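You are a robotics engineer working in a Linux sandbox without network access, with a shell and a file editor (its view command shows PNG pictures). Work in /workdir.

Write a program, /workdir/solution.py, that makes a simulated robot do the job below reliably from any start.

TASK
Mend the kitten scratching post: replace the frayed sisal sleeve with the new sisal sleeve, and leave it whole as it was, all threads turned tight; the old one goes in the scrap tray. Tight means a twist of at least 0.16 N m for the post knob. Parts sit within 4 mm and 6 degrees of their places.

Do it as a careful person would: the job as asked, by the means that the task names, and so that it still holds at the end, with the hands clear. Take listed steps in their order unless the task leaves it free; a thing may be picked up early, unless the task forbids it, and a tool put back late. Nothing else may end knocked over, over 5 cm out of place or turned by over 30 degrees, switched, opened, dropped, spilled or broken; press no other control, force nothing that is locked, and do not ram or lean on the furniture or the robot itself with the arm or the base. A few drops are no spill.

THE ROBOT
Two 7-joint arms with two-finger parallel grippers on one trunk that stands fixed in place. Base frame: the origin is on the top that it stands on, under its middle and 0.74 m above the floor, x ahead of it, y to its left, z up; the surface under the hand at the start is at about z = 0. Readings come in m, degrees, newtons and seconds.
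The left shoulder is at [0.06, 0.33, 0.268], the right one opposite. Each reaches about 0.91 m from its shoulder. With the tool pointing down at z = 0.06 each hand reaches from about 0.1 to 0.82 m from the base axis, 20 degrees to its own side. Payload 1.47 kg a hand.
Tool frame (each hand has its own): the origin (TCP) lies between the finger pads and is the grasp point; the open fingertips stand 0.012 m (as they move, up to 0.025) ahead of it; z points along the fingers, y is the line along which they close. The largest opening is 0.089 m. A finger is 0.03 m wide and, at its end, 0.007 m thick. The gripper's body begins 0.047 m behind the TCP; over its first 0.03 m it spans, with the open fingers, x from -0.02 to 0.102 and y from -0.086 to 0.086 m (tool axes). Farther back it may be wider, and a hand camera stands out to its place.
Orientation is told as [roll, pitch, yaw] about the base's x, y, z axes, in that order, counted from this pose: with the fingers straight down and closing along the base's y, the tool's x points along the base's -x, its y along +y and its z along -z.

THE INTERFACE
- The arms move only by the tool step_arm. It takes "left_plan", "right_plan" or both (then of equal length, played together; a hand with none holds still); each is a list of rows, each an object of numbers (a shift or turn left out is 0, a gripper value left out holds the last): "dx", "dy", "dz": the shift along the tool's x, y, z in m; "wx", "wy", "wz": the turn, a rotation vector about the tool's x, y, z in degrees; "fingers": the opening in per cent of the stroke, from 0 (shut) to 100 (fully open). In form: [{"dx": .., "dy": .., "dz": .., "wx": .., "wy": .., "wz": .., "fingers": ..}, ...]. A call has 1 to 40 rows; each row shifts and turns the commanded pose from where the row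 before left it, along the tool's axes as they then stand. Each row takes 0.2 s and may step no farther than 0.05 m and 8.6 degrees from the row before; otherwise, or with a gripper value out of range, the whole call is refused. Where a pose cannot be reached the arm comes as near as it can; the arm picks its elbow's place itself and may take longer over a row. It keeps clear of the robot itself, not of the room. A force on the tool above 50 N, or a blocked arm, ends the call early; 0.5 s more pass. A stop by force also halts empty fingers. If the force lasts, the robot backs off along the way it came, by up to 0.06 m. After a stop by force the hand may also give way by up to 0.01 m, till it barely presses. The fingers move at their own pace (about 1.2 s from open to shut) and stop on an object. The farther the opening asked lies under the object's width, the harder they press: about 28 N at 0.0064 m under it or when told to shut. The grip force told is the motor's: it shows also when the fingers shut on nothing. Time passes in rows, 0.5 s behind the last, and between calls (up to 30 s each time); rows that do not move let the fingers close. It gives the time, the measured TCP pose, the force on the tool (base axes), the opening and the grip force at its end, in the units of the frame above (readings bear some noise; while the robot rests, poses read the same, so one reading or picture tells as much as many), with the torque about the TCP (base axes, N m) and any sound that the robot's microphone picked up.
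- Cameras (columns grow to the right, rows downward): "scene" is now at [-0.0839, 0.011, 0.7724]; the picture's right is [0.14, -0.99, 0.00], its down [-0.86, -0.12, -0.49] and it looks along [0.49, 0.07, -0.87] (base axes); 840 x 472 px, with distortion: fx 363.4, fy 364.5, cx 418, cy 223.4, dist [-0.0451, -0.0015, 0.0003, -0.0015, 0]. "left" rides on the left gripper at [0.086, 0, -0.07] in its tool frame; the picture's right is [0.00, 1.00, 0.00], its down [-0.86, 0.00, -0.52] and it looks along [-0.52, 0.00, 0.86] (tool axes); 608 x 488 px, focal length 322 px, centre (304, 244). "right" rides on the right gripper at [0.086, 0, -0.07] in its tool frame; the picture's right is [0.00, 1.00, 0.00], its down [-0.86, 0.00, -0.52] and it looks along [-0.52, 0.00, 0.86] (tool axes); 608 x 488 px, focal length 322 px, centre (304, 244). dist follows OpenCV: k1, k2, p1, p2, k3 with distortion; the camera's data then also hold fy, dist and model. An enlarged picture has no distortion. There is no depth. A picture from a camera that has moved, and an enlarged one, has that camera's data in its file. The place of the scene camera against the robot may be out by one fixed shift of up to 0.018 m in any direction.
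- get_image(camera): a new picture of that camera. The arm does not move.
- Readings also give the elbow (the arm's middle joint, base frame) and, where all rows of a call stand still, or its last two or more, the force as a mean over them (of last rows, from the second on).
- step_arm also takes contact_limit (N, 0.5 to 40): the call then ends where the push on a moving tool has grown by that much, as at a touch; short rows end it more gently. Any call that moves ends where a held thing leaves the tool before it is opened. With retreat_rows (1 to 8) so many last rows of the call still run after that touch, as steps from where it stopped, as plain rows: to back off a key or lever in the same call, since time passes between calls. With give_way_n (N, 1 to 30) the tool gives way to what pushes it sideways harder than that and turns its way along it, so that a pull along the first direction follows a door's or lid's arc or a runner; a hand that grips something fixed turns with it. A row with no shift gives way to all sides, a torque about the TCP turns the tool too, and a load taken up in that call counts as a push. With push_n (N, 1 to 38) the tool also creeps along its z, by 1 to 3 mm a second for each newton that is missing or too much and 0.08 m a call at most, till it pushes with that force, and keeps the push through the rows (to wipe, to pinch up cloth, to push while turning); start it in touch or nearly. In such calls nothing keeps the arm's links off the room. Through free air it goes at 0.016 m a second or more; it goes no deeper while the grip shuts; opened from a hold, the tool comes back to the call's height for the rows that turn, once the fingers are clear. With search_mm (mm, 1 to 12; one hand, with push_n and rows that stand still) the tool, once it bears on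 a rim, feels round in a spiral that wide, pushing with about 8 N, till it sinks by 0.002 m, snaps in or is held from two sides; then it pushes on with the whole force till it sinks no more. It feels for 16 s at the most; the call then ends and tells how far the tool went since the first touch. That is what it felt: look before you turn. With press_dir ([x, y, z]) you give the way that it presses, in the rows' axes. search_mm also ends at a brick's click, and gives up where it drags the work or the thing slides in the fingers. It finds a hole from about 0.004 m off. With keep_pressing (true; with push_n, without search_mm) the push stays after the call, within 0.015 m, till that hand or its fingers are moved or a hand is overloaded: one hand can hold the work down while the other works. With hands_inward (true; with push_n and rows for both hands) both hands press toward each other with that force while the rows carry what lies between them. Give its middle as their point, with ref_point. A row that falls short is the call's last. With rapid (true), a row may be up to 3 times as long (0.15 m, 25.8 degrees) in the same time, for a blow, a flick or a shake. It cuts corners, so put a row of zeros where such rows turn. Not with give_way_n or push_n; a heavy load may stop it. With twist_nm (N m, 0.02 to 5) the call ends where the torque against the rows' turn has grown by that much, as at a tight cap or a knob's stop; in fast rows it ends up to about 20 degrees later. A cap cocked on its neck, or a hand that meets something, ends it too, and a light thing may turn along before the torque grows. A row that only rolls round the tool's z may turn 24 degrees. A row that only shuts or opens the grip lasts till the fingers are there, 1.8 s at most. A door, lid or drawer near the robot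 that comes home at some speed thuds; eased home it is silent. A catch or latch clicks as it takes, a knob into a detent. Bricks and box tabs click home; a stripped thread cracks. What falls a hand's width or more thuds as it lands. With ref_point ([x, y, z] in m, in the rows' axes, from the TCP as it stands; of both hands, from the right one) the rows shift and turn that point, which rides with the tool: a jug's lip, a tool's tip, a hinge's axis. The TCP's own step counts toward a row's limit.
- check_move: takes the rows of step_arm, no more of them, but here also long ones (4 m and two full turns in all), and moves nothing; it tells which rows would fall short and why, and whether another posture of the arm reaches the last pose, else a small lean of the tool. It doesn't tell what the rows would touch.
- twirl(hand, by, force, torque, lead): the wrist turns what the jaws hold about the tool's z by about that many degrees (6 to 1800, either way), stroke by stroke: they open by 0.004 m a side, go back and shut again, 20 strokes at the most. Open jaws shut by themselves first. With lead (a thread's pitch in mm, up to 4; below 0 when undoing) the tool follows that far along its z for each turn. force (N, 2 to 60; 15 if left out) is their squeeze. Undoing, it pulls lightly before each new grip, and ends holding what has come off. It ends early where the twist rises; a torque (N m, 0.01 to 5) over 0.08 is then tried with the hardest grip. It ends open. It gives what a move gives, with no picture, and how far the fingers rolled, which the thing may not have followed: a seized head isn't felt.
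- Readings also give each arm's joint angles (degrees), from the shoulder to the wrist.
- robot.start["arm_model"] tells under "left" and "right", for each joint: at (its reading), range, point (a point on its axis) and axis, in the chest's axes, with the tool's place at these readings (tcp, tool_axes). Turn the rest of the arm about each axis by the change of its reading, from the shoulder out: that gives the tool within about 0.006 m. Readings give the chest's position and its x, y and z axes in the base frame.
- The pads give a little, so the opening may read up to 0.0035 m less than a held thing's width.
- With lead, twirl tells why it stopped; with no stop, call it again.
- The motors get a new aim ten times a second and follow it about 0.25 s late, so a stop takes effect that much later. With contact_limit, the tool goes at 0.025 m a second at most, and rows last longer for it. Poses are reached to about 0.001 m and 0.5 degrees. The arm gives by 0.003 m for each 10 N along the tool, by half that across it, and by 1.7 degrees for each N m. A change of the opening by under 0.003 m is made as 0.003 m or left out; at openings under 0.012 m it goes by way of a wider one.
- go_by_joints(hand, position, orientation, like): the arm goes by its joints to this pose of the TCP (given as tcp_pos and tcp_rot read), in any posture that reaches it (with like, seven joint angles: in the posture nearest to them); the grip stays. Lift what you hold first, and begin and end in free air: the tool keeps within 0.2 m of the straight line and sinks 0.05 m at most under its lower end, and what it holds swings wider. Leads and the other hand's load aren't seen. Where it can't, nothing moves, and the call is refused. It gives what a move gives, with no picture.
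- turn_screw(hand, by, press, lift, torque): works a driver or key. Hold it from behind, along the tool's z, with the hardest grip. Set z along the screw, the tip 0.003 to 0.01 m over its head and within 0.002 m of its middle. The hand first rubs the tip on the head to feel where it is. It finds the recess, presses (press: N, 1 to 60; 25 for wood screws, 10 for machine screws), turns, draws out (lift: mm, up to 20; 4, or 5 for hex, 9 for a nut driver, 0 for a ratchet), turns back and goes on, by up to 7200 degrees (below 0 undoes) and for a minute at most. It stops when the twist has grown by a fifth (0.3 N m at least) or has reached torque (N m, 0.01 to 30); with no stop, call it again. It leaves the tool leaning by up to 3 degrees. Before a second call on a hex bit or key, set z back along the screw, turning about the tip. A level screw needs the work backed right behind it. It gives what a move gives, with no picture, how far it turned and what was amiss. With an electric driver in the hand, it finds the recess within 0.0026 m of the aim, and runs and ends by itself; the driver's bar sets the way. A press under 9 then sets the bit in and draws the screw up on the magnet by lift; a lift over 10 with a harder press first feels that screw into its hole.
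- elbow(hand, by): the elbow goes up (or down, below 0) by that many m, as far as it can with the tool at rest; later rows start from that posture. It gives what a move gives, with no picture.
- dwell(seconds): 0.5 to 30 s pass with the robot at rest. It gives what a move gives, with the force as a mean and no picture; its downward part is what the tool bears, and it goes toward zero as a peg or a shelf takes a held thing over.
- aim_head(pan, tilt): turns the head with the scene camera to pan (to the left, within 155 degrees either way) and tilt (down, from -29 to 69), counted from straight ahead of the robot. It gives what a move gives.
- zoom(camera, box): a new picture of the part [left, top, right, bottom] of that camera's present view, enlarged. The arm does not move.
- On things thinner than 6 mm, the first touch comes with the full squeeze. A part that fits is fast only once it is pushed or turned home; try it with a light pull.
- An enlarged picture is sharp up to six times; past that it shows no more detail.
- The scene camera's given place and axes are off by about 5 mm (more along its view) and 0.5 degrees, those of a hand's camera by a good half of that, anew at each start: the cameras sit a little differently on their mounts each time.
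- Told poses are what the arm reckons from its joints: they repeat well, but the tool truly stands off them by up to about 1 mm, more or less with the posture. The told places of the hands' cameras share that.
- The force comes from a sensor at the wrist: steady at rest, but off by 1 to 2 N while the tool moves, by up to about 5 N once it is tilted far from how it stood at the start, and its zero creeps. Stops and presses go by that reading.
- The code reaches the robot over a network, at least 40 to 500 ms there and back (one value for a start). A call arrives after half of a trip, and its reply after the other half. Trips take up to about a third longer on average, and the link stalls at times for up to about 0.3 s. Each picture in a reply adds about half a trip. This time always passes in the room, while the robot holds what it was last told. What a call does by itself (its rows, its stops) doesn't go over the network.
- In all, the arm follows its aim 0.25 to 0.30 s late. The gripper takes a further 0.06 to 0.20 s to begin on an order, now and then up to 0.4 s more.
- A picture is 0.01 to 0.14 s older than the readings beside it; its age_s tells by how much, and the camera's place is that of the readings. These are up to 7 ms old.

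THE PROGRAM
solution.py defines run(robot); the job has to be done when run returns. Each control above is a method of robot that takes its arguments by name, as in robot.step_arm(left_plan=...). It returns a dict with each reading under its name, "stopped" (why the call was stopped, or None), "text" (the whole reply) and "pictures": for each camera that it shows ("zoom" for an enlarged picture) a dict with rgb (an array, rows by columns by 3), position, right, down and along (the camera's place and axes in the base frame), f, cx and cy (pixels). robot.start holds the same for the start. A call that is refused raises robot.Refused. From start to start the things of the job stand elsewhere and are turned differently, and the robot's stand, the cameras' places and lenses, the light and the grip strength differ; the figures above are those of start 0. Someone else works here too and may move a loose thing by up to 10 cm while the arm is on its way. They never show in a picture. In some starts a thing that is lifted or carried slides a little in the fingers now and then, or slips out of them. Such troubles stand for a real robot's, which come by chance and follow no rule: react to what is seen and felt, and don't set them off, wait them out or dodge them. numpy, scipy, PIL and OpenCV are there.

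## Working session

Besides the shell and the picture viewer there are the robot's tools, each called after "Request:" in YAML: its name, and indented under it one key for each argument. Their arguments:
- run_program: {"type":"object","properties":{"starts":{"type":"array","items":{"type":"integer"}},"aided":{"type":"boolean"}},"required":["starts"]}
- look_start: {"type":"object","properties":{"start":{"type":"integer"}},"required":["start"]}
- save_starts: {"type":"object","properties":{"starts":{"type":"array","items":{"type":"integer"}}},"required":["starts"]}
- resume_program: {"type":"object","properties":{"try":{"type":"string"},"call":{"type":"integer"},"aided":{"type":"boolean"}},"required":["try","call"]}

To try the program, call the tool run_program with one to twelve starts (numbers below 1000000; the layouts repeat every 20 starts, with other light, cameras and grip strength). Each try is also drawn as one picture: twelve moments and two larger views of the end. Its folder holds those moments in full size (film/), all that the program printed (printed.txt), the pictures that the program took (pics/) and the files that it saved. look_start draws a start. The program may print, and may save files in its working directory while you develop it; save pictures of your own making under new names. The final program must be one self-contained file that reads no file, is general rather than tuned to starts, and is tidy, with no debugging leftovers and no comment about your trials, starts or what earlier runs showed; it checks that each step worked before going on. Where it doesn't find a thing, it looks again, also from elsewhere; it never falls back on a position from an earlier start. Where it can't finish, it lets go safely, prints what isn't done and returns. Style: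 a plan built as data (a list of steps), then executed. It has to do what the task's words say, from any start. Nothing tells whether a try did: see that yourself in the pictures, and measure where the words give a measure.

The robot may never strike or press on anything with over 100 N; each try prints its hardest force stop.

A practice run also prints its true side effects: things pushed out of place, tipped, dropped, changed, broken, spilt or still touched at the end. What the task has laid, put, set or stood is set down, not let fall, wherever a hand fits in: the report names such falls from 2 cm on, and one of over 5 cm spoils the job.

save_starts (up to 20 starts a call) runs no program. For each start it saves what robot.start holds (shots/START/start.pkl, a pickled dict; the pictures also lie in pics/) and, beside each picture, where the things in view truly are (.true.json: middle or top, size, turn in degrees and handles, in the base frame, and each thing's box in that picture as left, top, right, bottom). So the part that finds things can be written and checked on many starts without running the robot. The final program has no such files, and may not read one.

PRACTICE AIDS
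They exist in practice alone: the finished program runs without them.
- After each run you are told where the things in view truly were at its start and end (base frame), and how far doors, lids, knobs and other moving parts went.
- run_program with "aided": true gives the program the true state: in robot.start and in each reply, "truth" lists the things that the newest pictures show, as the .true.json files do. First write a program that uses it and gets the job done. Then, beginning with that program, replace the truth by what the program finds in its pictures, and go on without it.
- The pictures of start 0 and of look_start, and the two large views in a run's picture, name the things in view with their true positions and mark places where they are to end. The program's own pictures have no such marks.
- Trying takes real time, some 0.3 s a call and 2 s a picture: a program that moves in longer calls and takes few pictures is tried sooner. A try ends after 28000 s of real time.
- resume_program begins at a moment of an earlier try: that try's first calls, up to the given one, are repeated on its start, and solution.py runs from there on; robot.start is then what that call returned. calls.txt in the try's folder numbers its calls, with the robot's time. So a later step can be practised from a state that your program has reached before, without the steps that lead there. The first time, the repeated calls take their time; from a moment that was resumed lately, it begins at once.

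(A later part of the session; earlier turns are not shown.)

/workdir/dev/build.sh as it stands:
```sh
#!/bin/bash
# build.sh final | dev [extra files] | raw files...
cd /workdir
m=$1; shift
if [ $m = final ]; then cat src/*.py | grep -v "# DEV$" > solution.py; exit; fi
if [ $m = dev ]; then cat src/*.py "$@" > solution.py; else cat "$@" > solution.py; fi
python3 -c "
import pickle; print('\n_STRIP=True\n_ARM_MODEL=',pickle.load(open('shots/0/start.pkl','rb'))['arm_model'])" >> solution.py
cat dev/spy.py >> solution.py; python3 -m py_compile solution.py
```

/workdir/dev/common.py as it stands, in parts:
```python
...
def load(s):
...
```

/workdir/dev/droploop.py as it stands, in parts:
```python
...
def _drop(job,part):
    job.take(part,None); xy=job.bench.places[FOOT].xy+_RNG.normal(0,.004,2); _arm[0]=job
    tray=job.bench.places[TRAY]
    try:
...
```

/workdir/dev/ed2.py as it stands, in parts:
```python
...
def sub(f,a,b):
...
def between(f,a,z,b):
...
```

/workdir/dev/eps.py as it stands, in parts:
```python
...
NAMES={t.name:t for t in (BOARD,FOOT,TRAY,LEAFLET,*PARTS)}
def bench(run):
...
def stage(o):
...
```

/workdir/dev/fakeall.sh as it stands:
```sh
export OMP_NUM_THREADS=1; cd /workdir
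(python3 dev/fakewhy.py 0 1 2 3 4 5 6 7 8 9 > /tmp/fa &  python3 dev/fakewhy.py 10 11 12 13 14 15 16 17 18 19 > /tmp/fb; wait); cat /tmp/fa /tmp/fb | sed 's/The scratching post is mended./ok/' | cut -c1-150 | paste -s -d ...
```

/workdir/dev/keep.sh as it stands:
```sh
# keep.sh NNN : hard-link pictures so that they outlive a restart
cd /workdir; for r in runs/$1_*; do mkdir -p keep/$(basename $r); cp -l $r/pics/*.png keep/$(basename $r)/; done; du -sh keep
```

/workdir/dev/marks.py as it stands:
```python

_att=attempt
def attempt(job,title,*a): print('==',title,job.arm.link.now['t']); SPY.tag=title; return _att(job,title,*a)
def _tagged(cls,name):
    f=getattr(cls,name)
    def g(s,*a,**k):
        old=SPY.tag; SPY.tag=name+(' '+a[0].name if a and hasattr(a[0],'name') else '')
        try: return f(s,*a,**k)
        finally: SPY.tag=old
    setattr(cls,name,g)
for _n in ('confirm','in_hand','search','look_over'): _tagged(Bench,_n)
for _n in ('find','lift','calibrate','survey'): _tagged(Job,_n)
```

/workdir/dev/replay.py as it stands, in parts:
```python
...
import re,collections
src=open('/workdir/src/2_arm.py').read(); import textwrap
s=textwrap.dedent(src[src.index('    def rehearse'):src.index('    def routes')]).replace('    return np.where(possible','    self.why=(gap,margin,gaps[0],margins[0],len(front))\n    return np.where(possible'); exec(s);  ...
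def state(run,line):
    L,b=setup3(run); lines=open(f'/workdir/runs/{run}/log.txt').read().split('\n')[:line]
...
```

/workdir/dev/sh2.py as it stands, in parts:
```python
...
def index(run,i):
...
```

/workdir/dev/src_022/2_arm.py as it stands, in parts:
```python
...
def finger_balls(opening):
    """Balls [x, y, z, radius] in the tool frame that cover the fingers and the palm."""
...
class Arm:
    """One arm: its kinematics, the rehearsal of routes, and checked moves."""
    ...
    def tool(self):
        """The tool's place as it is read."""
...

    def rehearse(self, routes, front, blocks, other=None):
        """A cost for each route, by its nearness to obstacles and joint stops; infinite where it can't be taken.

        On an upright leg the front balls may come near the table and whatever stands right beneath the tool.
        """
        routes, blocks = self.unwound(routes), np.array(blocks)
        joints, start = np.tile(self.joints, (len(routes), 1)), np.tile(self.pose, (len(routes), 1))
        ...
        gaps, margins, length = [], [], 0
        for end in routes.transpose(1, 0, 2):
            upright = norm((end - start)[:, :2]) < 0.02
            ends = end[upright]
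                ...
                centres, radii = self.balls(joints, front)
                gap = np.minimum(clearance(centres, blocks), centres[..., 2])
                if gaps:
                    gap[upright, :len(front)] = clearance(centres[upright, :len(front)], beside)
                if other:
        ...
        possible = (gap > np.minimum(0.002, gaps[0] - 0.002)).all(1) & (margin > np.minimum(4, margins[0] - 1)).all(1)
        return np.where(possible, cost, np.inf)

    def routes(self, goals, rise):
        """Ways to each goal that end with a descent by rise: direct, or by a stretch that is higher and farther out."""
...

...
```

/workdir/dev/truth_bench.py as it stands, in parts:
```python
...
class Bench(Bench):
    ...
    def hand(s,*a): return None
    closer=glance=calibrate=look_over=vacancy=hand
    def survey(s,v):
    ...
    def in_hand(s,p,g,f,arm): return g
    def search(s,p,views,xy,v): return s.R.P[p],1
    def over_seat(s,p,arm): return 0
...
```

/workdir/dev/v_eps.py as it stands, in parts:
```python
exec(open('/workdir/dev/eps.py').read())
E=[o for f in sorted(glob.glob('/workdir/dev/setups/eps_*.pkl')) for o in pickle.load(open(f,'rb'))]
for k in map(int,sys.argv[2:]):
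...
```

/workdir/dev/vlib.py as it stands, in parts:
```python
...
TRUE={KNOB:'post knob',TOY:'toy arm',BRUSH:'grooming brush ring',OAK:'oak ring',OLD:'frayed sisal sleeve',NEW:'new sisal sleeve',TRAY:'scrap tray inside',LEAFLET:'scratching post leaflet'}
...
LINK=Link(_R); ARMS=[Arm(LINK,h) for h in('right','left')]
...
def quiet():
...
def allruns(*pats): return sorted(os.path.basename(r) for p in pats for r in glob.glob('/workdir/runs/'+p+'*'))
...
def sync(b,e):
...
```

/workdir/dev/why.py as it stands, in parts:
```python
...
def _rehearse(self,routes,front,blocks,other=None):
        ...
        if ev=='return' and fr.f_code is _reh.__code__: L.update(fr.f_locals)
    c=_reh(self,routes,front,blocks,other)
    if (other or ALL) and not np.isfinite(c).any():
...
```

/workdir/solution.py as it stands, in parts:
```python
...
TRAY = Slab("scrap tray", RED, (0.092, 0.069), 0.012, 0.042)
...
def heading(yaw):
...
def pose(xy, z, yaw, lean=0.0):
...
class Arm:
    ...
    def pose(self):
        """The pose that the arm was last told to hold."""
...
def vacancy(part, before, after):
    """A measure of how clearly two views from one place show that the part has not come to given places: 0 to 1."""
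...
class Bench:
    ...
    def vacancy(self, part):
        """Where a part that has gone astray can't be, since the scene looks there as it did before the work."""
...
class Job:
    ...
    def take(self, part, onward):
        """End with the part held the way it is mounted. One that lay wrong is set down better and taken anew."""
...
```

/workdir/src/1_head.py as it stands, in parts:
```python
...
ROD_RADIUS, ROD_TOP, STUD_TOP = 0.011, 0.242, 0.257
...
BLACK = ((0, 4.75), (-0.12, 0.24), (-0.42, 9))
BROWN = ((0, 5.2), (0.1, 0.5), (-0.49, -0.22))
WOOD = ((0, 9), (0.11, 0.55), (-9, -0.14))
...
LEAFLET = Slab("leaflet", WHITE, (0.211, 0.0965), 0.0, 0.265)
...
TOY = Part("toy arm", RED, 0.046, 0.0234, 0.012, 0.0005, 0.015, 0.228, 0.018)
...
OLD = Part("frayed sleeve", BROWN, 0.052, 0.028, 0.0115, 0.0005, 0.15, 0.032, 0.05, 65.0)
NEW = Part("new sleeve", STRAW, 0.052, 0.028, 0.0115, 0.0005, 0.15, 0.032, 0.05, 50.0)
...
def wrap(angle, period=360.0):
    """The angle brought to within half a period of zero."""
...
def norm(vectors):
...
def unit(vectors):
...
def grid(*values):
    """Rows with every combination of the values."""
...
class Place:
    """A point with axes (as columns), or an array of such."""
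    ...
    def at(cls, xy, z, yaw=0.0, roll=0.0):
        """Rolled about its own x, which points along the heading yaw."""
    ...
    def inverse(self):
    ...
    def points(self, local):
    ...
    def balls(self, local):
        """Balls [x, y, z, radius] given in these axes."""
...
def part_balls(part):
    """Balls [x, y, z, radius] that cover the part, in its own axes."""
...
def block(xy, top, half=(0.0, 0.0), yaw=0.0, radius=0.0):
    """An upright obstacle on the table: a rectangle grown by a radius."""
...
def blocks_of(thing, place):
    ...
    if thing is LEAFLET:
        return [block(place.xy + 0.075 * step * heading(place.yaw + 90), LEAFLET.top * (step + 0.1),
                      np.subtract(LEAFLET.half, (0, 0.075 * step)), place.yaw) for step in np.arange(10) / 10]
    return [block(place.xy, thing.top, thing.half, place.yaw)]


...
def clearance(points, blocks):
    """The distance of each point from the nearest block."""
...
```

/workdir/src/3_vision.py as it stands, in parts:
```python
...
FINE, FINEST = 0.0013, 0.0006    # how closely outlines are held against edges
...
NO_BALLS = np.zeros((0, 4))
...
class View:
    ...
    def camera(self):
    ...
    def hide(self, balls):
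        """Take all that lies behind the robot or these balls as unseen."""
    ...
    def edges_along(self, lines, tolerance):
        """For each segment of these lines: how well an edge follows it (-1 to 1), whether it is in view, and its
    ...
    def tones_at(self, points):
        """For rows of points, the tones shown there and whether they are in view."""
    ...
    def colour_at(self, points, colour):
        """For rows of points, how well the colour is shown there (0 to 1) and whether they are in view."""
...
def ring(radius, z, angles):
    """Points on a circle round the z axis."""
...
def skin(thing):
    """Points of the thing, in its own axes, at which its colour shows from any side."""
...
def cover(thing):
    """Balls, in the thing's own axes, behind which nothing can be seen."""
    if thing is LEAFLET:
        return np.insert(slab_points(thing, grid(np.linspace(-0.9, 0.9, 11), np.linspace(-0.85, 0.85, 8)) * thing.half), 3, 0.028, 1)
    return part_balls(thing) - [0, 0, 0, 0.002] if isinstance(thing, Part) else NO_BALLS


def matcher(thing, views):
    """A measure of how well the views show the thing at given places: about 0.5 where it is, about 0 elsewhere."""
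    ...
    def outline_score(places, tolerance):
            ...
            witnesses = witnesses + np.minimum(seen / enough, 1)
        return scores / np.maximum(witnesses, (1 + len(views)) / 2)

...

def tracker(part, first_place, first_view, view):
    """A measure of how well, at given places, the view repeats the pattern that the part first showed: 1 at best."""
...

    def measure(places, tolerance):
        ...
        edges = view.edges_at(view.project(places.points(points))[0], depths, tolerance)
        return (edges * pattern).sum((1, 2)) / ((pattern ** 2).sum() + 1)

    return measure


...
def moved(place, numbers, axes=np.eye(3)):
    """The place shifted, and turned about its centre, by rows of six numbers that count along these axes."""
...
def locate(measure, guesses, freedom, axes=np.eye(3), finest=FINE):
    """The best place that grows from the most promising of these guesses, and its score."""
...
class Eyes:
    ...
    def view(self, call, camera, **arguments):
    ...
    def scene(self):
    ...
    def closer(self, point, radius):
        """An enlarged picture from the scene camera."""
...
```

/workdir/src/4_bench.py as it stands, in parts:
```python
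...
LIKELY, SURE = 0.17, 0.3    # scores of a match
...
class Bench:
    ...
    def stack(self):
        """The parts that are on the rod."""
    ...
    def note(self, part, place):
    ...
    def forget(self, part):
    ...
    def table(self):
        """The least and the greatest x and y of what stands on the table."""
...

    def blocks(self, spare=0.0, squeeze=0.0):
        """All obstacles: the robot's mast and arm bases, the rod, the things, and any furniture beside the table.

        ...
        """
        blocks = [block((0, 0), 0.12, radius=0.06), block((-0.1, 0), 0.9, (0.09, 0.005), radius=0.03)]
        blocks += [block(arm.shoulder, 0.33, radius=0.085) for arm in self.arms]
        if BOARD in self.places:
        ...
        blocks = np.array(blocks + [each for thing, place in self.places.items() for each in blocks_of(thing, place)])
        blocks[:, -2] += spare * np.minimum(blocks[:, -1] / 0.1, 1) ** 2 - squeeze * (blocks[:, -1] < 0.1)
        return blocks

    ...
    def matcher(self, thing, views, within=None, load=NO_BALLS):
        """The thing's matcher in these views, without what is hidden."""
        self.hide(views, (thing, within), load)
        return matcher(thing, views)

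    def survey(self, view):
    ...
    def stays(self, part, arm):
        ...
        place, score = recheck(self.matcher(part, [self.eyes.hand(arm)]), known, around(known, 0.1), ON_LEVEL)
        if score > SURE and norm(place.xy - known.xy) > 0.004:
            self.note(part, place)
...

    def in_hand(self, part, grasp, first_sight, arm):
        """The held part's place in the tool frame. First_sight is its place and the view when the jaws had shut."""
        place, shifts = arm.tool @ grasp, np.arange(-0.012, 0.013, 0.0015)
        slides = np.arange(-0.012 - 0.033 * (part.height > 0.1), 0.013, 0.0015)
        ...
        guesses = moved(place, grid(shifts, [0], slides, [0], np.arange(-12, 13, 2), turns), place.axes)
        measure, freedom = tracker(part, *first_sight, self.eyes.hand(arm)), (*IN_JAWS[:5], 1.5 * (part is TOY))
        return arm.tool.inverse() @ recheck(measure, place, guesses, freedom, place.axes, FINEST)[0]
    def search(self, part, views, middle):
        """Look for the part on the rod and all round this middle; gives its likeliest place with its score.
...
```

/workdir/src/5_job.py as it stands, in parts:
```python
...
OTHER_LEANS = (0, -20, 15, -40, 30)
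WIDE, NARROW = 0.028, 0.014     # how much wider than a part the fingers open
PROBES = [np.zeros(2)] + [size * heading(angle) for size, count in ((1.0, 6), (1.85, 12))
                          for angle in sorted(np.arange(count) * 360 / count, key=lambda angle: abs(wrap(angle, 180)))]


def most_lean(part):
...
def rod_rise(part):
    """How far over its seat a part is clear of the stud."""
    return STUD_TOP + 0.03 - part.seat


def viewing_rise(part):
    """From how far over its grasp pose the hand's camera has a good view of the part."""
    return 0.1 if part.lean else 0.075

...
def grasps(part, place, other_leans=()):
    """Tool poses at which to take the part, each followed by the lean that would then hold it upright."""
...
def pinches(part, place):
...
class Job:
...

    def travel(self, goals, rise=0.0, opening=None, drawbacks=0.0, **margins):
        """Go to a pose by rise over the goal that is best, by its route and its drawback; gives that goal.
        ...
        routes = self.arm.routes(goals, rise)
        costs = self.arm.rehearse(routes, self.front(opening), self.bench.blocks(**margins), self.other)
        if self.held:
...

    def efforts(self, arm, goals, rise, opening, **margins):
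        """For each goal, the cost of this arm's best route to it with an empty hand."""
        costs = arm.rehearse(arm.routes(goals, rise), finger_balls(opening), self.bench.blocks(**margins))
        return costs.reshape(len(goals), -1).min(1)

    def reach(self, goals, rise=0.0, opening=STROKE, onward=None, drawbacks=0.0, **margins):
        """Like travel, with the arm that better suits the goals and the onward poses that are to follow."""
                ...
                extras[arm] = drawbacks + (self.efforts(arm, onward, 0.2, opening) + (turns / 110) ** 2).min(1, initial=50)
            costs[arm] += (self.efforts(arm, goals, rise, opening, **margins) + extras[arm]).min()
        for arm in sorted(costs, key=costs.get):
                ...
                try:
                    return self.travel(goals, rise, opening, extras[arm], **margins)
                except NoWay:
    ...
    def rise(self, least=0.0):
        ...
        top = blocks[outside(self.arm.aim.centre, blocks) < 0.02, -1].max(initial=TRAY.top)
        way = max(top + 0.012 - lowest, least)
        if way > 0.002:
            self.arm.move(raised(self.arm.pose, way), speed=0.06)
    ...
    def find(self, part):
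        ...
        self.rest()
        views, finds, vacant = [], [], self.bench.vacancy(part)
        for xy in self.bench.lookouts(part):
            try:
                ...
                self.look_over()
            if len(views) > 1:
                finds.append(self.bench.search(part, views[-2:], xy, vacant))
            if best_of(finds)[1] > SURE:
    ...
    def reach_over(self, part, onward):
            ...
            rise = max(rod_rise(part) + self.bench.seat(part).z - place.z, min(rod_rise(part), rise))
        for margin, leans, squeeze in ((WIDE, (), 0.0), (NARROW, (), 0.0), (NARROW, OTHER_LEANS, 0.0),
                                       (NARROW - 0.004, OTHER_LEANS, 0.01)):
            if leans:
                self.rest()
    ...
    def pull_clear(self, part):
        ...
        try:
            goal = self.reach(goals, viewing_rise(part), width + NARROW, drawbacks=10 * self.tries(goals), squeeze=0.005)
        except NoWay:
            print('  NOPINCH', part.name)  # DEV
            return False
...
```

```bash
cd /workdir && cat > /tmp/e.py <<'E'
exec(open('dev/ed2.py').read())
V='3_vision.py'; H='1_head.py'
sub(V,'np.maximum(witnesses, (1 + len(views)) / 2)','np.maximum(witnesses, min(1 + len(views), 4) / 2)')
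sub(B,'''        """The thing's matcher in these views, without what is hidden."""
        self.hide(views, (thing, within), load)
        return matcher(thing, views)
''','''        """The thing's matcher in these views, without what is hidden and the places that other parts take up."""
        self.hide(views, (thing, within), load)
        match = matcher(thing, views)
        cores = np.vstack([NO_BALLS] + [place.balls(np.minimum(part_balls(part), [1, 1, 1, min(part.height, part.width) / 2]))
                                        for part, place in self.places.items()
                                        if isinstance(part, Part) and isinstance(thing, Part) and part not in (thing, within)])
        return lambda places, tolerance: match(places, tolerance) - (norm(places.centre[:, None] - cores[:, :3]) < cores[:, 3]).any(1)
''')
sub(B,'if score > SURE and norm(place.xy - known.xy) > 0.004:','if score > SURE and norm(np.cross(place.centre - known.centre, known.axis)) > 0.004:')
sub(J,'return 0.1 if part.lean else 0.075','return 0.1 if part is NEW else 0.075')
sub(J,'''        views, finds, vacant = [], [], self.bench.vacancy(part)
''','''        views, finds = [self.bench.eyes.scene()], []
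''')
sub(J,'''            if len(views) > 1:
                finds.append(self.bench.search(part, views[-2:], xy, vacant))''','''            if len(views) > 2:
                finds.append(self.bench.search(part, views, xy))''')
between(B,'    def blocks(self','        blocks = [block((0, 0)','''    def blocks(self, spare=0.0):
        """All obstacles: the robot's mast and arm bases, the rod, the things, and any furniture beside the table.

        Tall ones are grown by spare.
        """
''')
sub(B,' - squeeze * (blocks[:, -1] < 0.1)','')
sub(B,'block(arm.shoulder, 0.33, radius=0.085) for arm in self.arms]','block(arm.shoulder, 0.33, radius=0.075) for arm in self.arms]')
sub(H,'''LEAFLET.top * (step + 0.1),
                      np.subtract(LEAFLET.half, (0, 0.075 * step)), place.yaw) for step in np.arange(10) / 10]''','''LEAFLET.top * top,
                      np.subtract(LEAFLET.half, (0, 0.075 * step)), place.yaw) for step, top in zip(steps, steps[1:])]''')
sub(H,'''    if thing is LEAFLET:
        return [block(place.xy +''','''    if thing is LEAFLET:
        steps = np.r_[np.arange(0, 0.5, 0.05), np.linspace(0.5, 1, 6)]
        return [block(place.xy +''')
sub(A,'def rehearse(self, routes, front, blocks, other=None):','def rehearse(self, routes, front, blocks, other=None, squeeze=0.0):')
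sub(A,'''whatever stands right beneath the tool.
''','''whatever stands right beneath the tool.
        The last leg is gone by feel, and may come closer to obstacles by squeeze.
''')
sub(A,'''        for end in routes.transpose(1, 0, 2):
''','''        for end, leeway in zip(routes.transpose(1, 0, 2), squeeze * np.eye(routes.shape[1])[-1]):
''')
sub(A,'np.minimum(clearance(centres, blocks), centres','np.minimum(clearance(centres, blocks) + leeway, centres')
sub(A,':len(front)], beside)',':len(front)], beside) + leeway')
sub(J,'def travel(self, goals, rise=0.0, opening=None, drawbacks=0.0, **margins):','def travel(self, goals, rise=0.0, opening=None, drawbacks=0.0, spare=0.0, squeeze=0.0):')
sub(J,'self.bench.blocks(**margins), self.other)','self.bench.blocks(spare), self.other, squeeze)')
sub(J,'def efforts(self, arm, goals, rise, opening, **margins):','def efforts(self, arm, goals, rise, opening, spare=0.0, squeeze=0.0):')
sub(J,'finger_balls(opening), self.bench.blocks(**margins))','finger_balls(opening), self.bench.blocks(spare), squeeze=squeeze)')
sub(J,'onward=None, drawbacks=0.0, **margins):','onward=None, drawbacks=0.0, squeeze=0.0):')
sub(J,'self.efforts(arm, goals, rise, opening, **margins)','self.efforts(arm, goals, rise, opening, squeeze=squeeze)')
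sub(J,'extras[arm], **margins)','extras[arm], squeeze=squeeze)')
E
python3 /tmp/e.py; cat > dev/w_eps.py <<'E'
exec(open('/workdir/dev/eps.py').read())
import textwrap
src=open('/workdir/src/2_arm.py').read()
s=textwrap.dedent(src[src.index('    def rehearse'):src.index('    def routes')]).replace('    return np.where(possible','    self.why=(gap,margin,gaps[0],margins[0],len(front))\n    return np.where(possible'); exec(s); Arm.rehearse=rehearse
def why(a,goals,rise,front,b,sq=0):
    R=a.routes(goals,rise); c=a.rehearse(R,front,b.blocks(),[x for x in ARMS if x is not a][0],sq); gap,mar,g0,m0,n=a.why; out=[]; D=len(Arm.DETOURS)
    for k,g in enumerate(goals):
        sl=slice(k*D,k*D+D)
        if np.isfinite(c[sl]).any(): out.append('%d/%d:OK%.0f'%(wrap(g[3]),g[4],c[sl].min())); continue
        bad=(gap[sl]<=np.minimum(.002,g0[sl]-.002)); bm=mar[sl]<=np.minimum(4,m0[sl]-1); j=np.argmin(bad.sum(1)+bm.sum(1))
        out.append('%d/%d:'%(wrap(g[3]),g[4])+','.join([('f%d'%q if q<n else 'h%d'%(q-n))+'=%d'%(1000*gap[sl][j,q]) for q in sorted(np.nonzero(bad[j])[0],key=lambda q:gap[sl][j,q])][:1]+['J%d'%(q+1) for q in np.nonzero(bm[j])[0]]))
    print(' ',a.side[0],*out)
E=[o for f in sorted(glob.glob('/workdir/dev/setups/eps_*.pkl')) for o in pickle.load(open(f,'rb'))]
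if sys.argv[0].endswith('w_eps.py'):
  for k in map(int,sys.argv[1:]):
    o=E[k]; L,b,p,S,H=stage(o); pl=Place(*o['place']); b.note(p,pl); LINK.now=L[o['scene']]['now']; print(k,p.name,pl.centre,pl.axis)
    for a in ARMS: a.aim=a.tool
    for a in ARMS:
        if p is not TOY or pl.tilt<50: why(a,grasps(p,pl,OTHER_LEANS)[:,:5],viewing_rise(p),finger_balls(p.width+NARROW-.004),b,.01)
        if len(pinches(p,pl)): why(a,pinches(p,pl),viewing_rise(p),finger_balls((.036 if p is TOY else p.height)+NARROW),b,.005)
E
export OMP_NUM_THREADS=1; python3 dev/w_eps.py 1 2 14 15 18 19 9; python3 -c "
exec(open('dev/vlib.py').read()); print([np.degrees(a.limits).round().tolist() for a in ARMS])"
```

```text
1 new sleeve [0.468 0.04  0.076] [ 0.621 -0.117  0.775]
  r -10/10:OK3 -10/0:OK3 -10/-20:OK6 -10/15:OK3 -10/-40:h3=-36,J8 -10/30:OK3 169/65:h8=-64,J8 169/0:h6=-23 169/-20:OK4 169/15:h6=-40 169/-40:OK6 169/30:h6=-63
  l -10/10:OK4 -10/0:OK4 -10/-20:OK8 -10/15:OK4 -10/-40:h3=-36,J1,J8 -10/30:OK6 169/65:h4=-64,J8 169/0:h6=-23 169/-20:OK5 169/15:h6=-40 169/-40:OK6 169/30:h6=-63
2 frayed sleeve [ 0.299 -0.006  0.097] [0.009 0.589 0.808]
  r 89/28:OK3 89/0:OK4 89/-20:h2=-29 89/15:OK3 89/-40:h11=-21 89/30:OK3 -90/80:h10=-11,J8 -90/0:h7=-1 -90/-20:h6=-10 -90/15:h2=-22 -90/-40:h6=1 -90/30:h2=-24
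  l 89/28:OK2 89/0:OK4 89/-20:h2=-30 89/15:OK3 89/-40:f8=-13 89/30:OK2 -90/80:f8=-8 -90/0:h7=-1 -90/-20:h6=-10 -90/15:h2=-22 -90/-40:h6=1 -90/30:h2=-24
14 new sleeve [ 0.446 -0.065  0.069] [ 0.773 -0.093  0.628]
  r -6/-1:OK4 -6/0:OK4 -6/-20:OK6 -6/15:OK4 -6/-40:h4=-42 -6/30:OK4 173/65:h6=-79,J8 173/0:h6=-21 173/-20:OK4 173/15:h6=-47 173/-40:J6 173/30:h6=-64
  l -6/-1:OK3 -6/0:OK3 -6/-20:OK7 -6/15:OK3 -6/-40:h4=-42,J8 -6/30:OK4 173/65:h5=-71,J8 173/0:h6=-21 173/-20:OK4 173/15:h6=-47 173/-40:h8=-54,J6 173/30:h6=-64,J8
15 new sleeve [0.454 0.019 0.036] [0.616 0.776 0.134]
  r 51/-32:h1=-33,J7,J8 51/0:f7=-18,J7 51/-20:f7=-27,J7 51/15:f5=-19,J7 51/-40:h1=-26,J7,J8 51/30:f5=-21,J6 -128/65:h11=-4,J6,J8 -128/0:h6=-25 -128/-20:f0=-20 -128/15:h6=-38 -128/-40:f0=-22,J6 -128/30:h6=-45,J8 -128/-40:J6 -128/0:OK4 -128/-20:J6 -128/15:h6=-6 -128/-40:J6 -128/30:h6=-27 51/65:h6=-45 51/0:J7 51/-20:J7 51/15:J7 51/-40:h1=-3,J7 51/30:h6=-4,J6
  l 51/-32:h1=-33 51/0:f7=-18 51/-20:f7=-27 51/15:f5=-19 51/-40:h1=-40 51/30:f5=-21 -128/65:h0=-59 -128/0:h6=-25 -128/-20:f0=-20 -128/15:h6=-38 -128/-40:f0=-22 -128/30:h6=-45 -128/-40:h9=0 -128/0:OK4 -128/-20:OK5 -128/15:h6=-6 -128/-40:h9=0 -128/30:h6=-27 51/65:h6=-45 51/0:h8=0 51/-20:OK5 51/15:h8=-10 51/-40:h1=-3 51/30:h6=-4
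18 new sleeve [0.453 0.117 0.067] [-0.792 -0.043 -0.609]
  r 3/-2:OK4 3/0:OK4 3/-20:J8 3/15:OK4 3/-40:h4=-18,J8 3/30:OK4 -176/65:h5=-18,J8 -176/0:h6=-23 -176/-20:OK4 -176/15:h6=-50 -176/-40:OK4 -176/30:h6=-60,J8
  l 3/-2:OK4 3/0:OK4 3/-20:OK7 3/15:OK5 3/-40:h4=-45 3/30:OK5 -176/65:h6=-77,J8 -176/0:h6=-23 -176/-20:OK5 -176/15:h6=-50 -176/-40:J6 -176/30:h6=-64
19 frayed sleeve [0.019 0.173 0.025] [0.718 0.696 0.005]
  r 44/-24:h5=-53 44/0:h5=-16 44/-20:h5=-54 44/15:h9=-6 44/-40:h0=-54 44/30:h9=-92 -135/80:h6=-76,J8 -135/0:h10=-94 -135/-20:h9=-100 -135/15:h10=-68 -135/-40:h8=-90 -135/30:h4=-48 -135/-25:h8=-102 -135/0:h9=-102 -135/-20:h8=-102 -135/15:h9=-100 -135/-40:h5=-81 -135/30:h5=-33 44/80:h5=-82 44/0:h9=-42 44/-20:h5=-6 44/15:h8=-99 44/-40:h5=-50 44/30:h8=-89
  l 44/-24:h9=-115,J2,J4,J8 44/0:h9=-101,J4 44/-20:h9=-118,J2,J4,J8 44/15:h9=-59,J4 44/-40:h9=-100,J2,J4 44/30:h6=-22 -135/80:h6=-77 -135/0:h12=-92,J2,J4,J6 -135/-20:h12=-94,J2 -135/15:h12=-95,J2,J4,J6,J8 -135/-40:h12=-82,J2 -135/30:h9=-109,J2,J4,J8 -135/-25:h5=-21 -135/0:h9=-8 -135/-20:h5=-6 -135/15:h9=-52,J4 -135/-40:h5=-58 -135/30:h9=-108,J2,J4 44/80:h9=-104 44/0:h9=-20 44/-20:h9=-86,J4 44/15:h6=0 44/-40:h9=-120,J2,J4,J8 44/30:h5=-34
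9 toy arm [ 0.408 -0.049  0.026] [ 0.98  -0.17   0.108]
  r 80/0:f4=-4 80/-20:f5=-5 80/15:f4=-5 105/0:f4=-4 105/-20:f4=-2 105/15:h6=-8 55/0:f5=-4 55/-20:f7=-10 55/15:f5=-2 -99/0:f1=-4 -99/-20:f1=-5 -99/15:f0=-5 -74/0:f1=-4 -74/-20:f3=-10 -74/15:f1=-2 -124/0:f0=-4 -124/-20:f0=-2,J6 -124/15:h6=-10 80/0:f7=-7 80/-20:f7=-10 80/15:f5=-3 105/0:f7=-4 105/-20:f5=-5 105/15:f7=-11 55/0:f0=-2 55/-20:f7=-13 55/15:f1=-1 -99/0:f3=-7 -99/-20:f6=-3 -99/15:f3=-9 -74/0:f3=-4 -74/-20:f3=-10 -74/15:f0=-5 -124/0:f5=-2 -124/-20:f6=-3,J6 -124/15:h6=-14
  l 80/0:f5=-4 80/-20:f5=-5 80/15:f4=-5 105/0:f4=-4 105/-20:h8=-21 105/15:h6=-8 55/0:f5=-4 55/-20:f7=-10 55/15:f5=-2 -99/0:f1=-4 -99/-20:f1=-5 -99/15:f0=-5 -74/0:f1=-4 -74/-20:f3=-10 -74/15:h8=-22 -124/0:f0=-4 -124/-20:f0=-2 -124/15:h6=-10 80/0:f7=-7 80/-20:f7=-10 80/15:f5=-3 105/0:f7=-4 105/-20:f5=-5 105/15:f7=-11 55/0:f2=-3 55/-20:f7=-13 55/15:f2=-3 -99/0:f3=-7 -99/-20:f6=-3 -99/15:f3=-9 -74/0:f3=-4 -74/-20:f3=-10,J7 -74/15:f0=-5 -124/0:f5=-2 -124/-20:f6=-3 -124/15:h6=-14
[[[-175.0, 175.0], [-116.0, 118.0], [-175.0, 175.0], [-3.0, 181.0], [-175.0, 175.0], [4.0, 178.0], [-175.0, 175.0]], [[-175.0, 175.0], [-116.0, 118.0], [-175.0, 175.0], [-3.0, 181.0], [-175.0, 175.0], [4.0, 178.0], [-175.0, 175.0]]]
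```

```bash
cd /workdir && cat > /tmp/e.py <<'E'
exec(open('dev/ed2.py').read())
V='3_vision.py'; H='1_head.py'
sub(V,'''def tracker(''','''def rib_end(part, places, view):
    """How clearly the view shows that a sleeve's ribs, which all look alike, stop at its upper end."""
    across = unit(np.cross(places.axis, view.camera.centre - places.centre))
    facing, score = Place(places.centre, np.stack([np.cross(across, places.axis), across, places.axis], -1)), 0
    for beyond in np.arange(-0.015, 0.016, 0.002):
        arcs = facing.points(ring(part.radius, part.height / 2 + beyond, np.linspace(-45, 45, 7)))
        fits, shows, _ = view.edges_along(arcs, FINE)
        score = score - np.sign(beyond) * (shows * (fits - 0.2)).mean(1) / 8
    return score


def tracker(''')
sub(V,'''        return (edges * pattern).sum((1, 2)) / ((pattern ** 2).sum() + 1)
''','''        score = (edges * pattern).sum((1, 2)) / ((pattern ** 2).sum() + 1)
        return score + rib_end(part, places, view) if part in (OLD, NEW) else score
''')
sub(J,'''WIDE, NARROW = 0.028, 0.014     # how much wider than a part the fingers open
''','''WIDE, NARROW = 0.028, 0.014     # how much wider than a part the fingers open
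# For ever tighter places: that margin, the other leans to try, and how much closer than usual the hand may come.
TIGHTER = [(WIDE, (), 0.0), (NARROW, (), 0.0), (NARROW, OTHER_LEANS, 0.003), (0.01, OTHER_LEANS, 0.01),
           (0.01, OTHER_LEANS, 0.02)]
''')
between(J,'        for margin, leans, squeeze in ((WIDE','            if leans:','        for margin, leans, squeeze in TIGHTER:\n')
between(J,'''        try:
            goal = self.reach(goals, viewing_rise(part), width + NARROW''',"            print('  NOPINCH'",'''        for margin, _, squeeze in TIGHTER:
            with suppress(NoWay):
                goal = self.reach(goals, viewing_rise(part), width + margin, None, 10 * self.tries(goals), squeeze)
                break
        else:
''')
E
python3 /tmp/e.py; cat > dev/v_hand.py <<'E'
exec(open('/workdir/dev/eps.py').read())
for run in allruns(*sys.argv[1:]):
    L,b=bench(run); out=[]
    for i,e in enumerate(L[:310]):
        if e['tag'].startswith('lift'): f=e
        if e['tag'].startswith('in_hand') and 'sleeve' in e['tag']:
            p=NAMES[e['tag'][8:]]; a=[x for x in ARMS if x.side==e['args']['camera']][0]
            def rel(e): LINK.now=e['now']; return a.tool.inverse().points(np.array(e['truth'][TRUE[p]]['centre']))[0]*[1,0,1]
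            c0,c1=rel(f),rel(e); ax=-unit(c0); g=Place(c0,np.column_stack([np.cross([0,1,0],ax),[0,1,0],ax]))
            v0=view(f,b.eyes); first=(a.tool@g,v0); v=view(e,b.eyes); b.eyes.hand=lambda a:v
            with quiet() as q: g1=b.in_hand(p,g,first,a)
            pl=a.tool@g; prof=rib_end(p,moved(pl,grid([0],[0],np.arange(-.03,.013,.006),[0],[0],[0]),pl.axes),v)
            print(run[9:],i,p.name[:3],'grip %.0f slid %.0f err %.0f'%(1000*norm(c0),1000*(norm(c1)-norm(c0)),1000*(norm(g1.centre)-norm(c1))),*q.getvalue().split()[1:3],(100*prof).round().astype(int))
E
export OMP_NUM_THREADS=1; python3 dev/v_hand.py 028_start9 028_start5 028_start18 028_start13; sed -i 's/b,.01)/b,.02)/; s/b,.005)/b,.02)/' dev/w_eps.py; python3 dev/w_eps.py 19 | grep -o "^  .\| [^ ]*OK[^ ]*\| [^ ]*=-\?[0-9] " | paste -s
```

```text
13 38 fra grip 51 slid 0 err -0 0.66 0.70 [-2  5  5  3 -2  4  1  2]
18 38 fra grip 51 slid 1 err -0 0.57 0.75 [ 9  9 12  6 -1 -4 -1  0]
18 45 fra grip 49 slid -0 err 0 0.74 0.79 [-3 -5  3  0 -3 -4 -1  0]
18 56 fra grip 51 slid -1 err 1 0.78 0.86 [ 4  6  5  4 -2 -2 -2  0]
5 38 fra grip 49 slid -0 err 0 0.72 0.73 [ 3  9 10 10  1 -3 -2  0]
5 39 fra grip 49 slid 12 err -12 0.32 0.51 [11  7  1  6  5  2 -2  0]
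5 46 fra grip 51 slid -0 err 0 0.87 0.87 [ 1 -3 -1  2  1  2  1 -1]
5 51 fra grip 51 slid 1 err -1 0.68 0.75 [ 0 -1 -1  1  2  1 -1 -1]
5 52 fra grip 51 slid 1 err -1 0.56 0.66 [ 1  3 -2 -2 -5 -1 -1 -1]
5 61 new grip 50 slid 0 err -0 0.97 0.99 [ 6  1  5 12 17  6  0  0]
5 68 new grip 52 slid -0 err 5 0.91 1.08 [ 3  3  8 11 13  5  1 -1]
5 73 new grip 51 slid -0 err -0 0.82 0.94 [13 13 10 12 14  7  2 -2]
9 45 fra grip 49 slid -1 err 0 0.44 0.80 [ 4  7  9  5  2 -3 -3  0]
9 52 fra grip 50 slid -0 err 0 0.80 0.82 [10 10  5  3 -6 -5 -3  0]
9 57 fra grip 50 slid 1 err -0 0.74 0.91 [-2 -2  4  6  4  0 -2  0]
9 58 fra grip 50 slid -0 err 24 0.46 0.58 [ 7 10 13  4 -7 -8 -4  0]
9 67 new grip 51 slid 0 err -0 0.93 0.96 [ 7  6  7  6  6  3  1 -1]
9 74 new grip 49 slid 21 err -5 0.19 0.85 [ 15  23  28  11  -9 -13  -8   0]
9 75 new grip 49 slid 21 err -4 0.28 0.76 [10 13 13  6  6 -2 -3 -1]
9 82 new grip 50 slid -0 err 0 0.92 0.93 [6 6 5 5 9 8 4 0]
9 87 new grip 50 slid 0 err -0 0.82 0.93 [17 18 11  8  8  2  0 -3]
9 101 new grip 48 slid -0 err 0 0.90 0.92 [-2  4 -4 -3 -3  1  0 -4]
9 102 new grip 48 slid -1 err 1 0.67 0.76 [ 20   5 -10 -11   1   7   4  11]
  r	 44/15:h9=-6 	 44/-20:h5=-6 	  l	 -135/0:h9=-8 	 44/15:h6=0 
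```

```bash
cd /workdir && cat > /tmp/e.py <<'E'
exec(open('dev/ed2.py').read())
V='3_vision.py'; H='1_head.py'
between(V,'def rib_end(','def tracker(','')
sub(V,'''        score = (edges * pattern).sum((1, 2)) / ((pattern ** 2).sum() + 1)
        return score + rib_end(part, places, view) if part in (OLD, NEW) else score
''','''        return (edges * pattern).sum((1, 2)) / ((pattern ** 2).sum() + 1)
''')
between(B,'        place, shifts = arm.tool @ grasp','        measure, freedom = tracker','''        place = arm.tool @ grasp
        shifts = slides = np.arange(-0.012, 0.013, 0.0015)
        if part in (OLD, NEW):
            place, slides = self.slid(part, place), shifts[abs(shifts) < 0.004]
        turns = np.arange(-9, 10, 3) if part is TOY else [0]
        guesses = moved(place, grid(shifts, [0], slides, [0], np.arange(-12, 13, 2), turns), place.axes)
''')
sub(B,'''    def in_hand(''','''    def slid(self, part, place):
        """A held sleeve's place, moved along its axis to where the scene camera sees it; its ribs all look alike."""
        guesses = moved(place, grid([0], [0], np.arange(-0.048, 0.02, 0.003), [0], [-8, 0, 8], [0]), place.axes)
        seen, score = locate(self.matcher(part, [self.eyes.closer(place.centre, 0.25)]), guesses,
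                             (0.001, 0.002, 0.003, 0, 3, 0), place.axes)
        print('  slid %.2f' % score, *np.round(1000 * (place.inverse() @ seen).centre, 1))  # DEV
        return place @ Place.at((0, 0), (place.inverse() @ seen).z) if score > SURE else place

    def in_hand(''')
E
python3 /tmp/e.py; cat > dev/v_hand.py <<'E'
exec(open('/workdir/dev/eps.py').read())
for run in allruns(*sys.argv[1:]):
    L,b=bench(run); out=[]
    for i,e in enumerate(L[:310]):
        if e['tag'].startswith('lift'): f=e
        if e['tag'].startswith('in_hand') and 'sleeve' in e['tag'] and e['args']['camera']!='scene':
            z=L[i-1] if 'box' in L[i-1]['args'] else L[i+1] if i+1<len(L) and L[i+1]['tag']=='look_over' and L[i+1]['n']==e['n']+1 else None
            if not z: continue
            p=NAMES[e['tag'][8:]]; a=[x for x in ARMS if x.side==e['args']['camera']][0]; sync(b,e); b.forget(p)
            def rel(e): LINK.now=e['now']; return a.tool.inverse().points(np.array(e['truth'][TRUE[p]]['centre']))[0]*[1,0,1]
            c0,c1=rel(f),rel(e); ax=-unit(c0); g=Place(c0,np.column_stack([np.cross([0,1,0],ax),[0,1,0],ax]))
            v0=view(f,b.eyes); first=(a.tool@g,v0); zv=view(z,b.eyes); v=view(e,b.eyes); b.eyes.hand=lambda a:v; b.eyes.closer=lambda *a:zv; o=[]
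            for off in (0,.025):
                with quiet() as q: g1=b.in_hand(p,g@Place.at((0,0),off),first,a)
                o+=['| err %.0f'%(1000*(norm(g1.centre)-norm(c1))),*q.getvalue().split()[1:5],*q.getvalue().split()[6:8]]
            print(run[9:],i,p.name[:3],'z%.2f slid %.0f'%(a.tool.z,1000*(norm(c1)-norm(c0))),*o)
E
export OMP_NUM_THREADS=1; python3 dev/v_hand.py 028
```

```text
10 51 fra z0.12 slid -1 | err 1 0.47 0.1 -2.2 1.8 0.36 0.63 | err 1 0.47 0.2 -2.1 -23.2 0.36 0.63
16 62 fra z0.12 slid -0 | err 0 -0.20 1.7 0.4 -42.9 0.62 0.66 | err -18 -0.20 0.2 1.3 -47.8 0.31 0.45
16 107 new z0.41 slid -1 | err 1 0.13 -1.7 1.2 -57.4 0.76 0.83 | err -20 0.13 1.3 1.6 -17.5 0.48 0.60
2 62 fra z0.11 slid -1 | err 1 0.48 2.4 -1.9 1.1 0.42 0.69 | err 1 0.47 0.4 -0.2 -25.4 0.64 0.69
5 52 fra z0.12 slid 1 | err -1 -0.20 0.6 1.0 -50.5 0.57 0.66 | err -26 -0.20 -0.1 0.8 -53.9 0.27 0.36
9 58 fra z0.11 slid -0 | err 1 0.48 0.5 -0.3 -2.3 0.28 0.64 | err 1 0.48 0.5 -0.3 -27.3 0.28 0.64
```

```bash
cd /workdir && cat > /tmp/e.py <<'E'
exec(open('dev/ed2.py').read())
V='3_vision.py'; H='1_head.py'
sub(J,'''    return STUD_TOP + 0.03 - part.seat
''','''    return STUD_TOP + (0.04 if part.lean else 0.03) - part.seat
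''')
sub(J,'''        way = max(top + 0.012 - lowest, least)
''','''        way = max(top + (0.032 if self.held in (OLD, NEW) else 0.012) - lowest, least)
''')
sub(H,'BROWN = ((0, 5.2), (0.1, 0.5), (-0.49, -0.22))','BROWN = ((0, 5.2), (0.1, 0.5), (-0.56, -0.22))')
E
python3 /tmp/e.py; cat > /tmp/c.py <<'E'
exec(open('/workdir/dev/eps.py').read())
E=pickle.load(open('/workdir/dev/setups/eps_028.pkl','rb'))
for k in (0,2,11,16,19,21,1,15,17,24):
    o=E[k]; L,b,p,S,H=stage(o); pl=Place(*o['place']); b.matcher(p,[S]+H); r=[]
    for v in [S]+H:
        t,s=v.tones_at(pl[None].points(skin(p)))
        if s.sum()>4: r.append((*(np.median(t[s],0)-b.eyes.casts[v.name]),v.colour_at(pl[None].points(skin(p)),p.colour)[0][s].mean()))
    r=np.array(r); print(k,p.name[:3],r.min(0).round(2),r.max(0).round(2))
E
OMP_NUM_THREADS=1 python3 /tmp/c.py; grep -h "  cast" runs/028_start13/log.txt; grep -n "no clear way" -B14 runs/028_start2/log.txt | head -16 | cut -c1-150 | grep -v pic
```

```text
  cast scene 60 [ 0.   -0.01  0.06]
  cast right 68 [ 0.   -0.02  0.07]
  cast left 65 [ 0.    0.18 -0.01]
197-  over scrap tray 0.56 0.58 0.4 0.7 0.2 
198-  over post's foot 0.64 0.67 0.2 0.6 -0.0 
199-   #128 step_ l t507.9 [0.2901, 0.02, 0.4122] [0.2, -64.8, -144.3] F [1.0, 1.1, -0.2] w 0.0801 0.2 q [23, -4, -2, 109, 54, 112, 60] 
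200-   #129 step_ l t516.8 [0.2886, 0.0189, 0.2171] [0.1, -64.9, -144.3] F [1.1, 1.2, 0.1] w 0.0801 0.0 q [23, 8, 0, 126, 51, 93, 39] 
201-   #130 step_ l t520.0 [0.2891, 0.0191, 0.1571] [0.1, -64.9, -144.2] F [1.1, 1.2, -0.1] w 0.0801 0.0 q [23, 14, 1, 127, 52, 87, 33] 
202-   #131 step_ l t521.9 [0.2894, 0.0191, 0.1575] [0.2, -64.9, -144.3] F [1.1, 1.4, 0.1] w 0.0544 28.0 q [23, 14, 1, 127, 52, 87, 33] 
204-   #133 step_ l t527.7 [0.2893, 0.0195, 0.4015] [0.2, -64.8, -144.3] F [1.1, 1.0, -1.4] w 0.0544 28.1 q [21, -4, 0, 110, 54, 111, 59] 
205-      T frayed sisal sleeve [0.29, 0.02, 0.351] -90.0 0
207-  recheck 0.56 0.77 0.0 0.0 -0.6 | 0.0 -0.8 -0.0
208-   #135 check left hand would fall short: row 6, 7 (row 6: the arm would meet the other arm; short by 0.042 m and 0.0 degrees; no clear posture re
209-   #136 check left hand would fall short: row 6, 7 (row 6: the arm would meet the other arm; short by 0.041 m and 0.0 degrees; no clear posture re
210-   #137 check left hand would fall short: row 5, 6 (row 5: the arm would meet the other arm; short by 0.019 m and 1.0 degrees; no clear posture re
211:drop frayed sleeve: the left arm has no clear wayTraceback (most recent call last):
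  File "/tmp/c.py", line 7, in <module>
    if s.sum()>4: r.append((*(np.median(t[s],0)-b.eyes.casts[v.name]),v.colour_at(pl[None].points(skin(p)),p.colour)[0][s].mean()))
                                                ~~~~~~~~~~~~^^^^^^^^
KeyError: 'scene'
```

```bash
cd /workdir && sed -i 's/b.eyes.casts\[v.name\]/b.eyes.casts.get(v.name,0)/' /tmp/c.py && OMP_NUM_THREADS=1 python3 /tmp/c.py; sed -i 's/look_over=vacancy=hand/look_over=scene=hand/; s/views,xy,v)/views,xy)/' dev/truth_bench.py; bash dev/fakeall.sh
```

```text
0 fra [ 4.19  0.23 -0.39  1.  ] [ 4.46  0.24 -0.34  1.  ]
2 fra [ 4.13  0.2  -0.44  0.93] [ 4.38  0.26 -0.29  1.  ]
11 fra [ 4.3   0.25 -0.44  0.98] [ 4.88  0.27 -0.37  1.  ]
16 fra [ 4.2   0.2  -0.44  0.97] [ 4.77  0.26 -0.39  1.  ]
19 fra [ 3.71  0.19 -0.46  0.68] [ 4.08  0.28 -0.31  1.  ]
21 fra [ 4.16  0.22 -0.39  1.  ] [ 4.4   0.25 -0.36  1.  ]
1 new [ 4.66  0.19 -0.55  1.  ] [ 5.08  0.23 -0.47  1.  ]
15 new [ 4.8   0.17 -0.55  1.  ] [ 5.01  0.22 -0.47  1.  ]
17 new [ 4.71  0.17 -0.57  1.  ] [ 4.96  0.24 -0.52  1.  ]
24 new [ 4.76  0.19 -0.53  1.  ] [ 4.86  0.21 -0.5   1.  ]
Traceback (most recent call last):
  File "/workdir/dev/fakewhy.py", line 4, in <module>
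    with quiet() as b: run(f)
                       ~~~^^^
  File "/workdir/src/5_job.py", line 621, in run
    if attempt(job, *step):
       ~~~~~~~^^^^^^^^^^^^
  File "<string>", line 17, in attempt
  File "/workdir/src/5_job.py", line 610, in attempt
    skill(job, *arguments)
    ~~~~~^^^^^^^^^^^^^^^^^
  File "/workdir/src/5_job.py", line 496, in survey
    self.withdraw()
    ~~~~~~~~~~~~~^^
  File "/workdir/src/5_job.py", line 563, in withdraw
    self.change_arms()
    ~~~~~~~~~~~~~~~~^^
  File "/workdir/src/5_job.py", line 140, in change_arms
    self.rest()
    ~~~~~~~~~^^
  File "/workdir/src/5_job.py", line 131, in rest
    self.travel(goals)
    ~~~~~~~~~~~^^^^^^^
  File "<string>", line 48, in travel
  File "/workdir/src/5_job.py", line 108, in travel
    costs = self.arm.rehearse(routes, self.front(opening), self.bench.blocks(spare), self.other, squeeze)
TypeError: _rehearse() takes from 4 to 5 positional arguments but 6 were given
Traceback (most recent call last):
  File "/workdir/dev/fakewhy.py", line 4, in <module>
    with quiet() as b: run(f)
                       ~~~^^^
  File "/workdir/src/5_job.py", line 621, in run
    if attempt(job, *step):
       ~~~~~~~^^^^^^^^^^^^
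  File "<string>", line 17, in attempt
  File "/workdir/src/5_job.py", line 610, in attempt
    skill(job, *arguments)
    ~~~~~^^^^^^^^^^^^^^^^^
  File "/workdir/src/5_job.py", line 496, in survey
    self.withdraw()
    ~~~~~~~~~~~~~^^
  File "/workdir/src/5_job.py", line 563, in withdraw
    self.change_arms()
    ~~~~~~~~~~~~~~~~^^
  File "/workdir/src/5_job.py", line 140, in change_arms
    self.rest()
    ~~~~~~~~~^^
  File "/workdir/src/5_job.py", line 131, in rest
    self.travel(goals)
    ~~~~~~~~~~~^^^^^^^
  File "<string>", line 48, in travel
  File "/workdir/src/5_job.py", line 108, in travel
    costs = self.arm.rehearse(routes, self.front(opening), self.bench.blocks(spare), self.other, squeeze)
TypeError: _rehearse() takes from 4 to 5 positional arguments but 6 were given
```

```bash
cd /workdir && grep -n "_rehearse" dev/*.py | cut -c1-200
```

```text
dev/why.py:5:def _rehearse(self,routes,front,blocks,other=None):
dev/why.py:17:Arm.rehearse=_rehearse
```

```bash
cd /workdir && sed -i 's/def _rehearse(self,routes,front,blocks,other=None):/def _rehearse(self,routes,front,blocks,other=None,squeeze=0.):/; s/(self,routes,front,blocks,other)/(self,routes,front,blocks,other,squeeze)/' dev/why.py && bash dev/fakeall.sh 2>&1 | tail -3 | cut -c1-900; python3 - <<'E'
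s=open('dev/droploop.py').read()
s=s.replace("    job.take(part,None); xy=","    t=job.bench.places[TRAY]; job.take(part,[pose(t.xy+.05*heading(y),.05,y,-25) for y in t.yaw+np.array([0,180])] if part is OLD else None); xy=").replace('_SEED=2','_SEED=3')
open('dev/droploop.py','w').write(s)
E
bash dev/build.sh dev dev/marks.py dev/droploop.py; sed -i 's/\[-260:\]/[-130:]/' dev/spy.py solution.py
```

```text
0 ok 320.8|1 ok 301.6|2 ok 325.6|3   untwist|ok 302.8|4   untwist|ok 325.0|5 ok 323.4|6 ok 317.8|7   untwist|ok 303.2|8 ok 323.4|9 ok 305.2|10 ok 321.2|11 ok 300.8|12 ok 299.8|13 ok 319.8|14   untwist|ok 308.4|15 ok 293.4|16   untwist|  untwist|ok 323.0|17 ok 322.4|18 ok 320.6|19 ok 308.4
```

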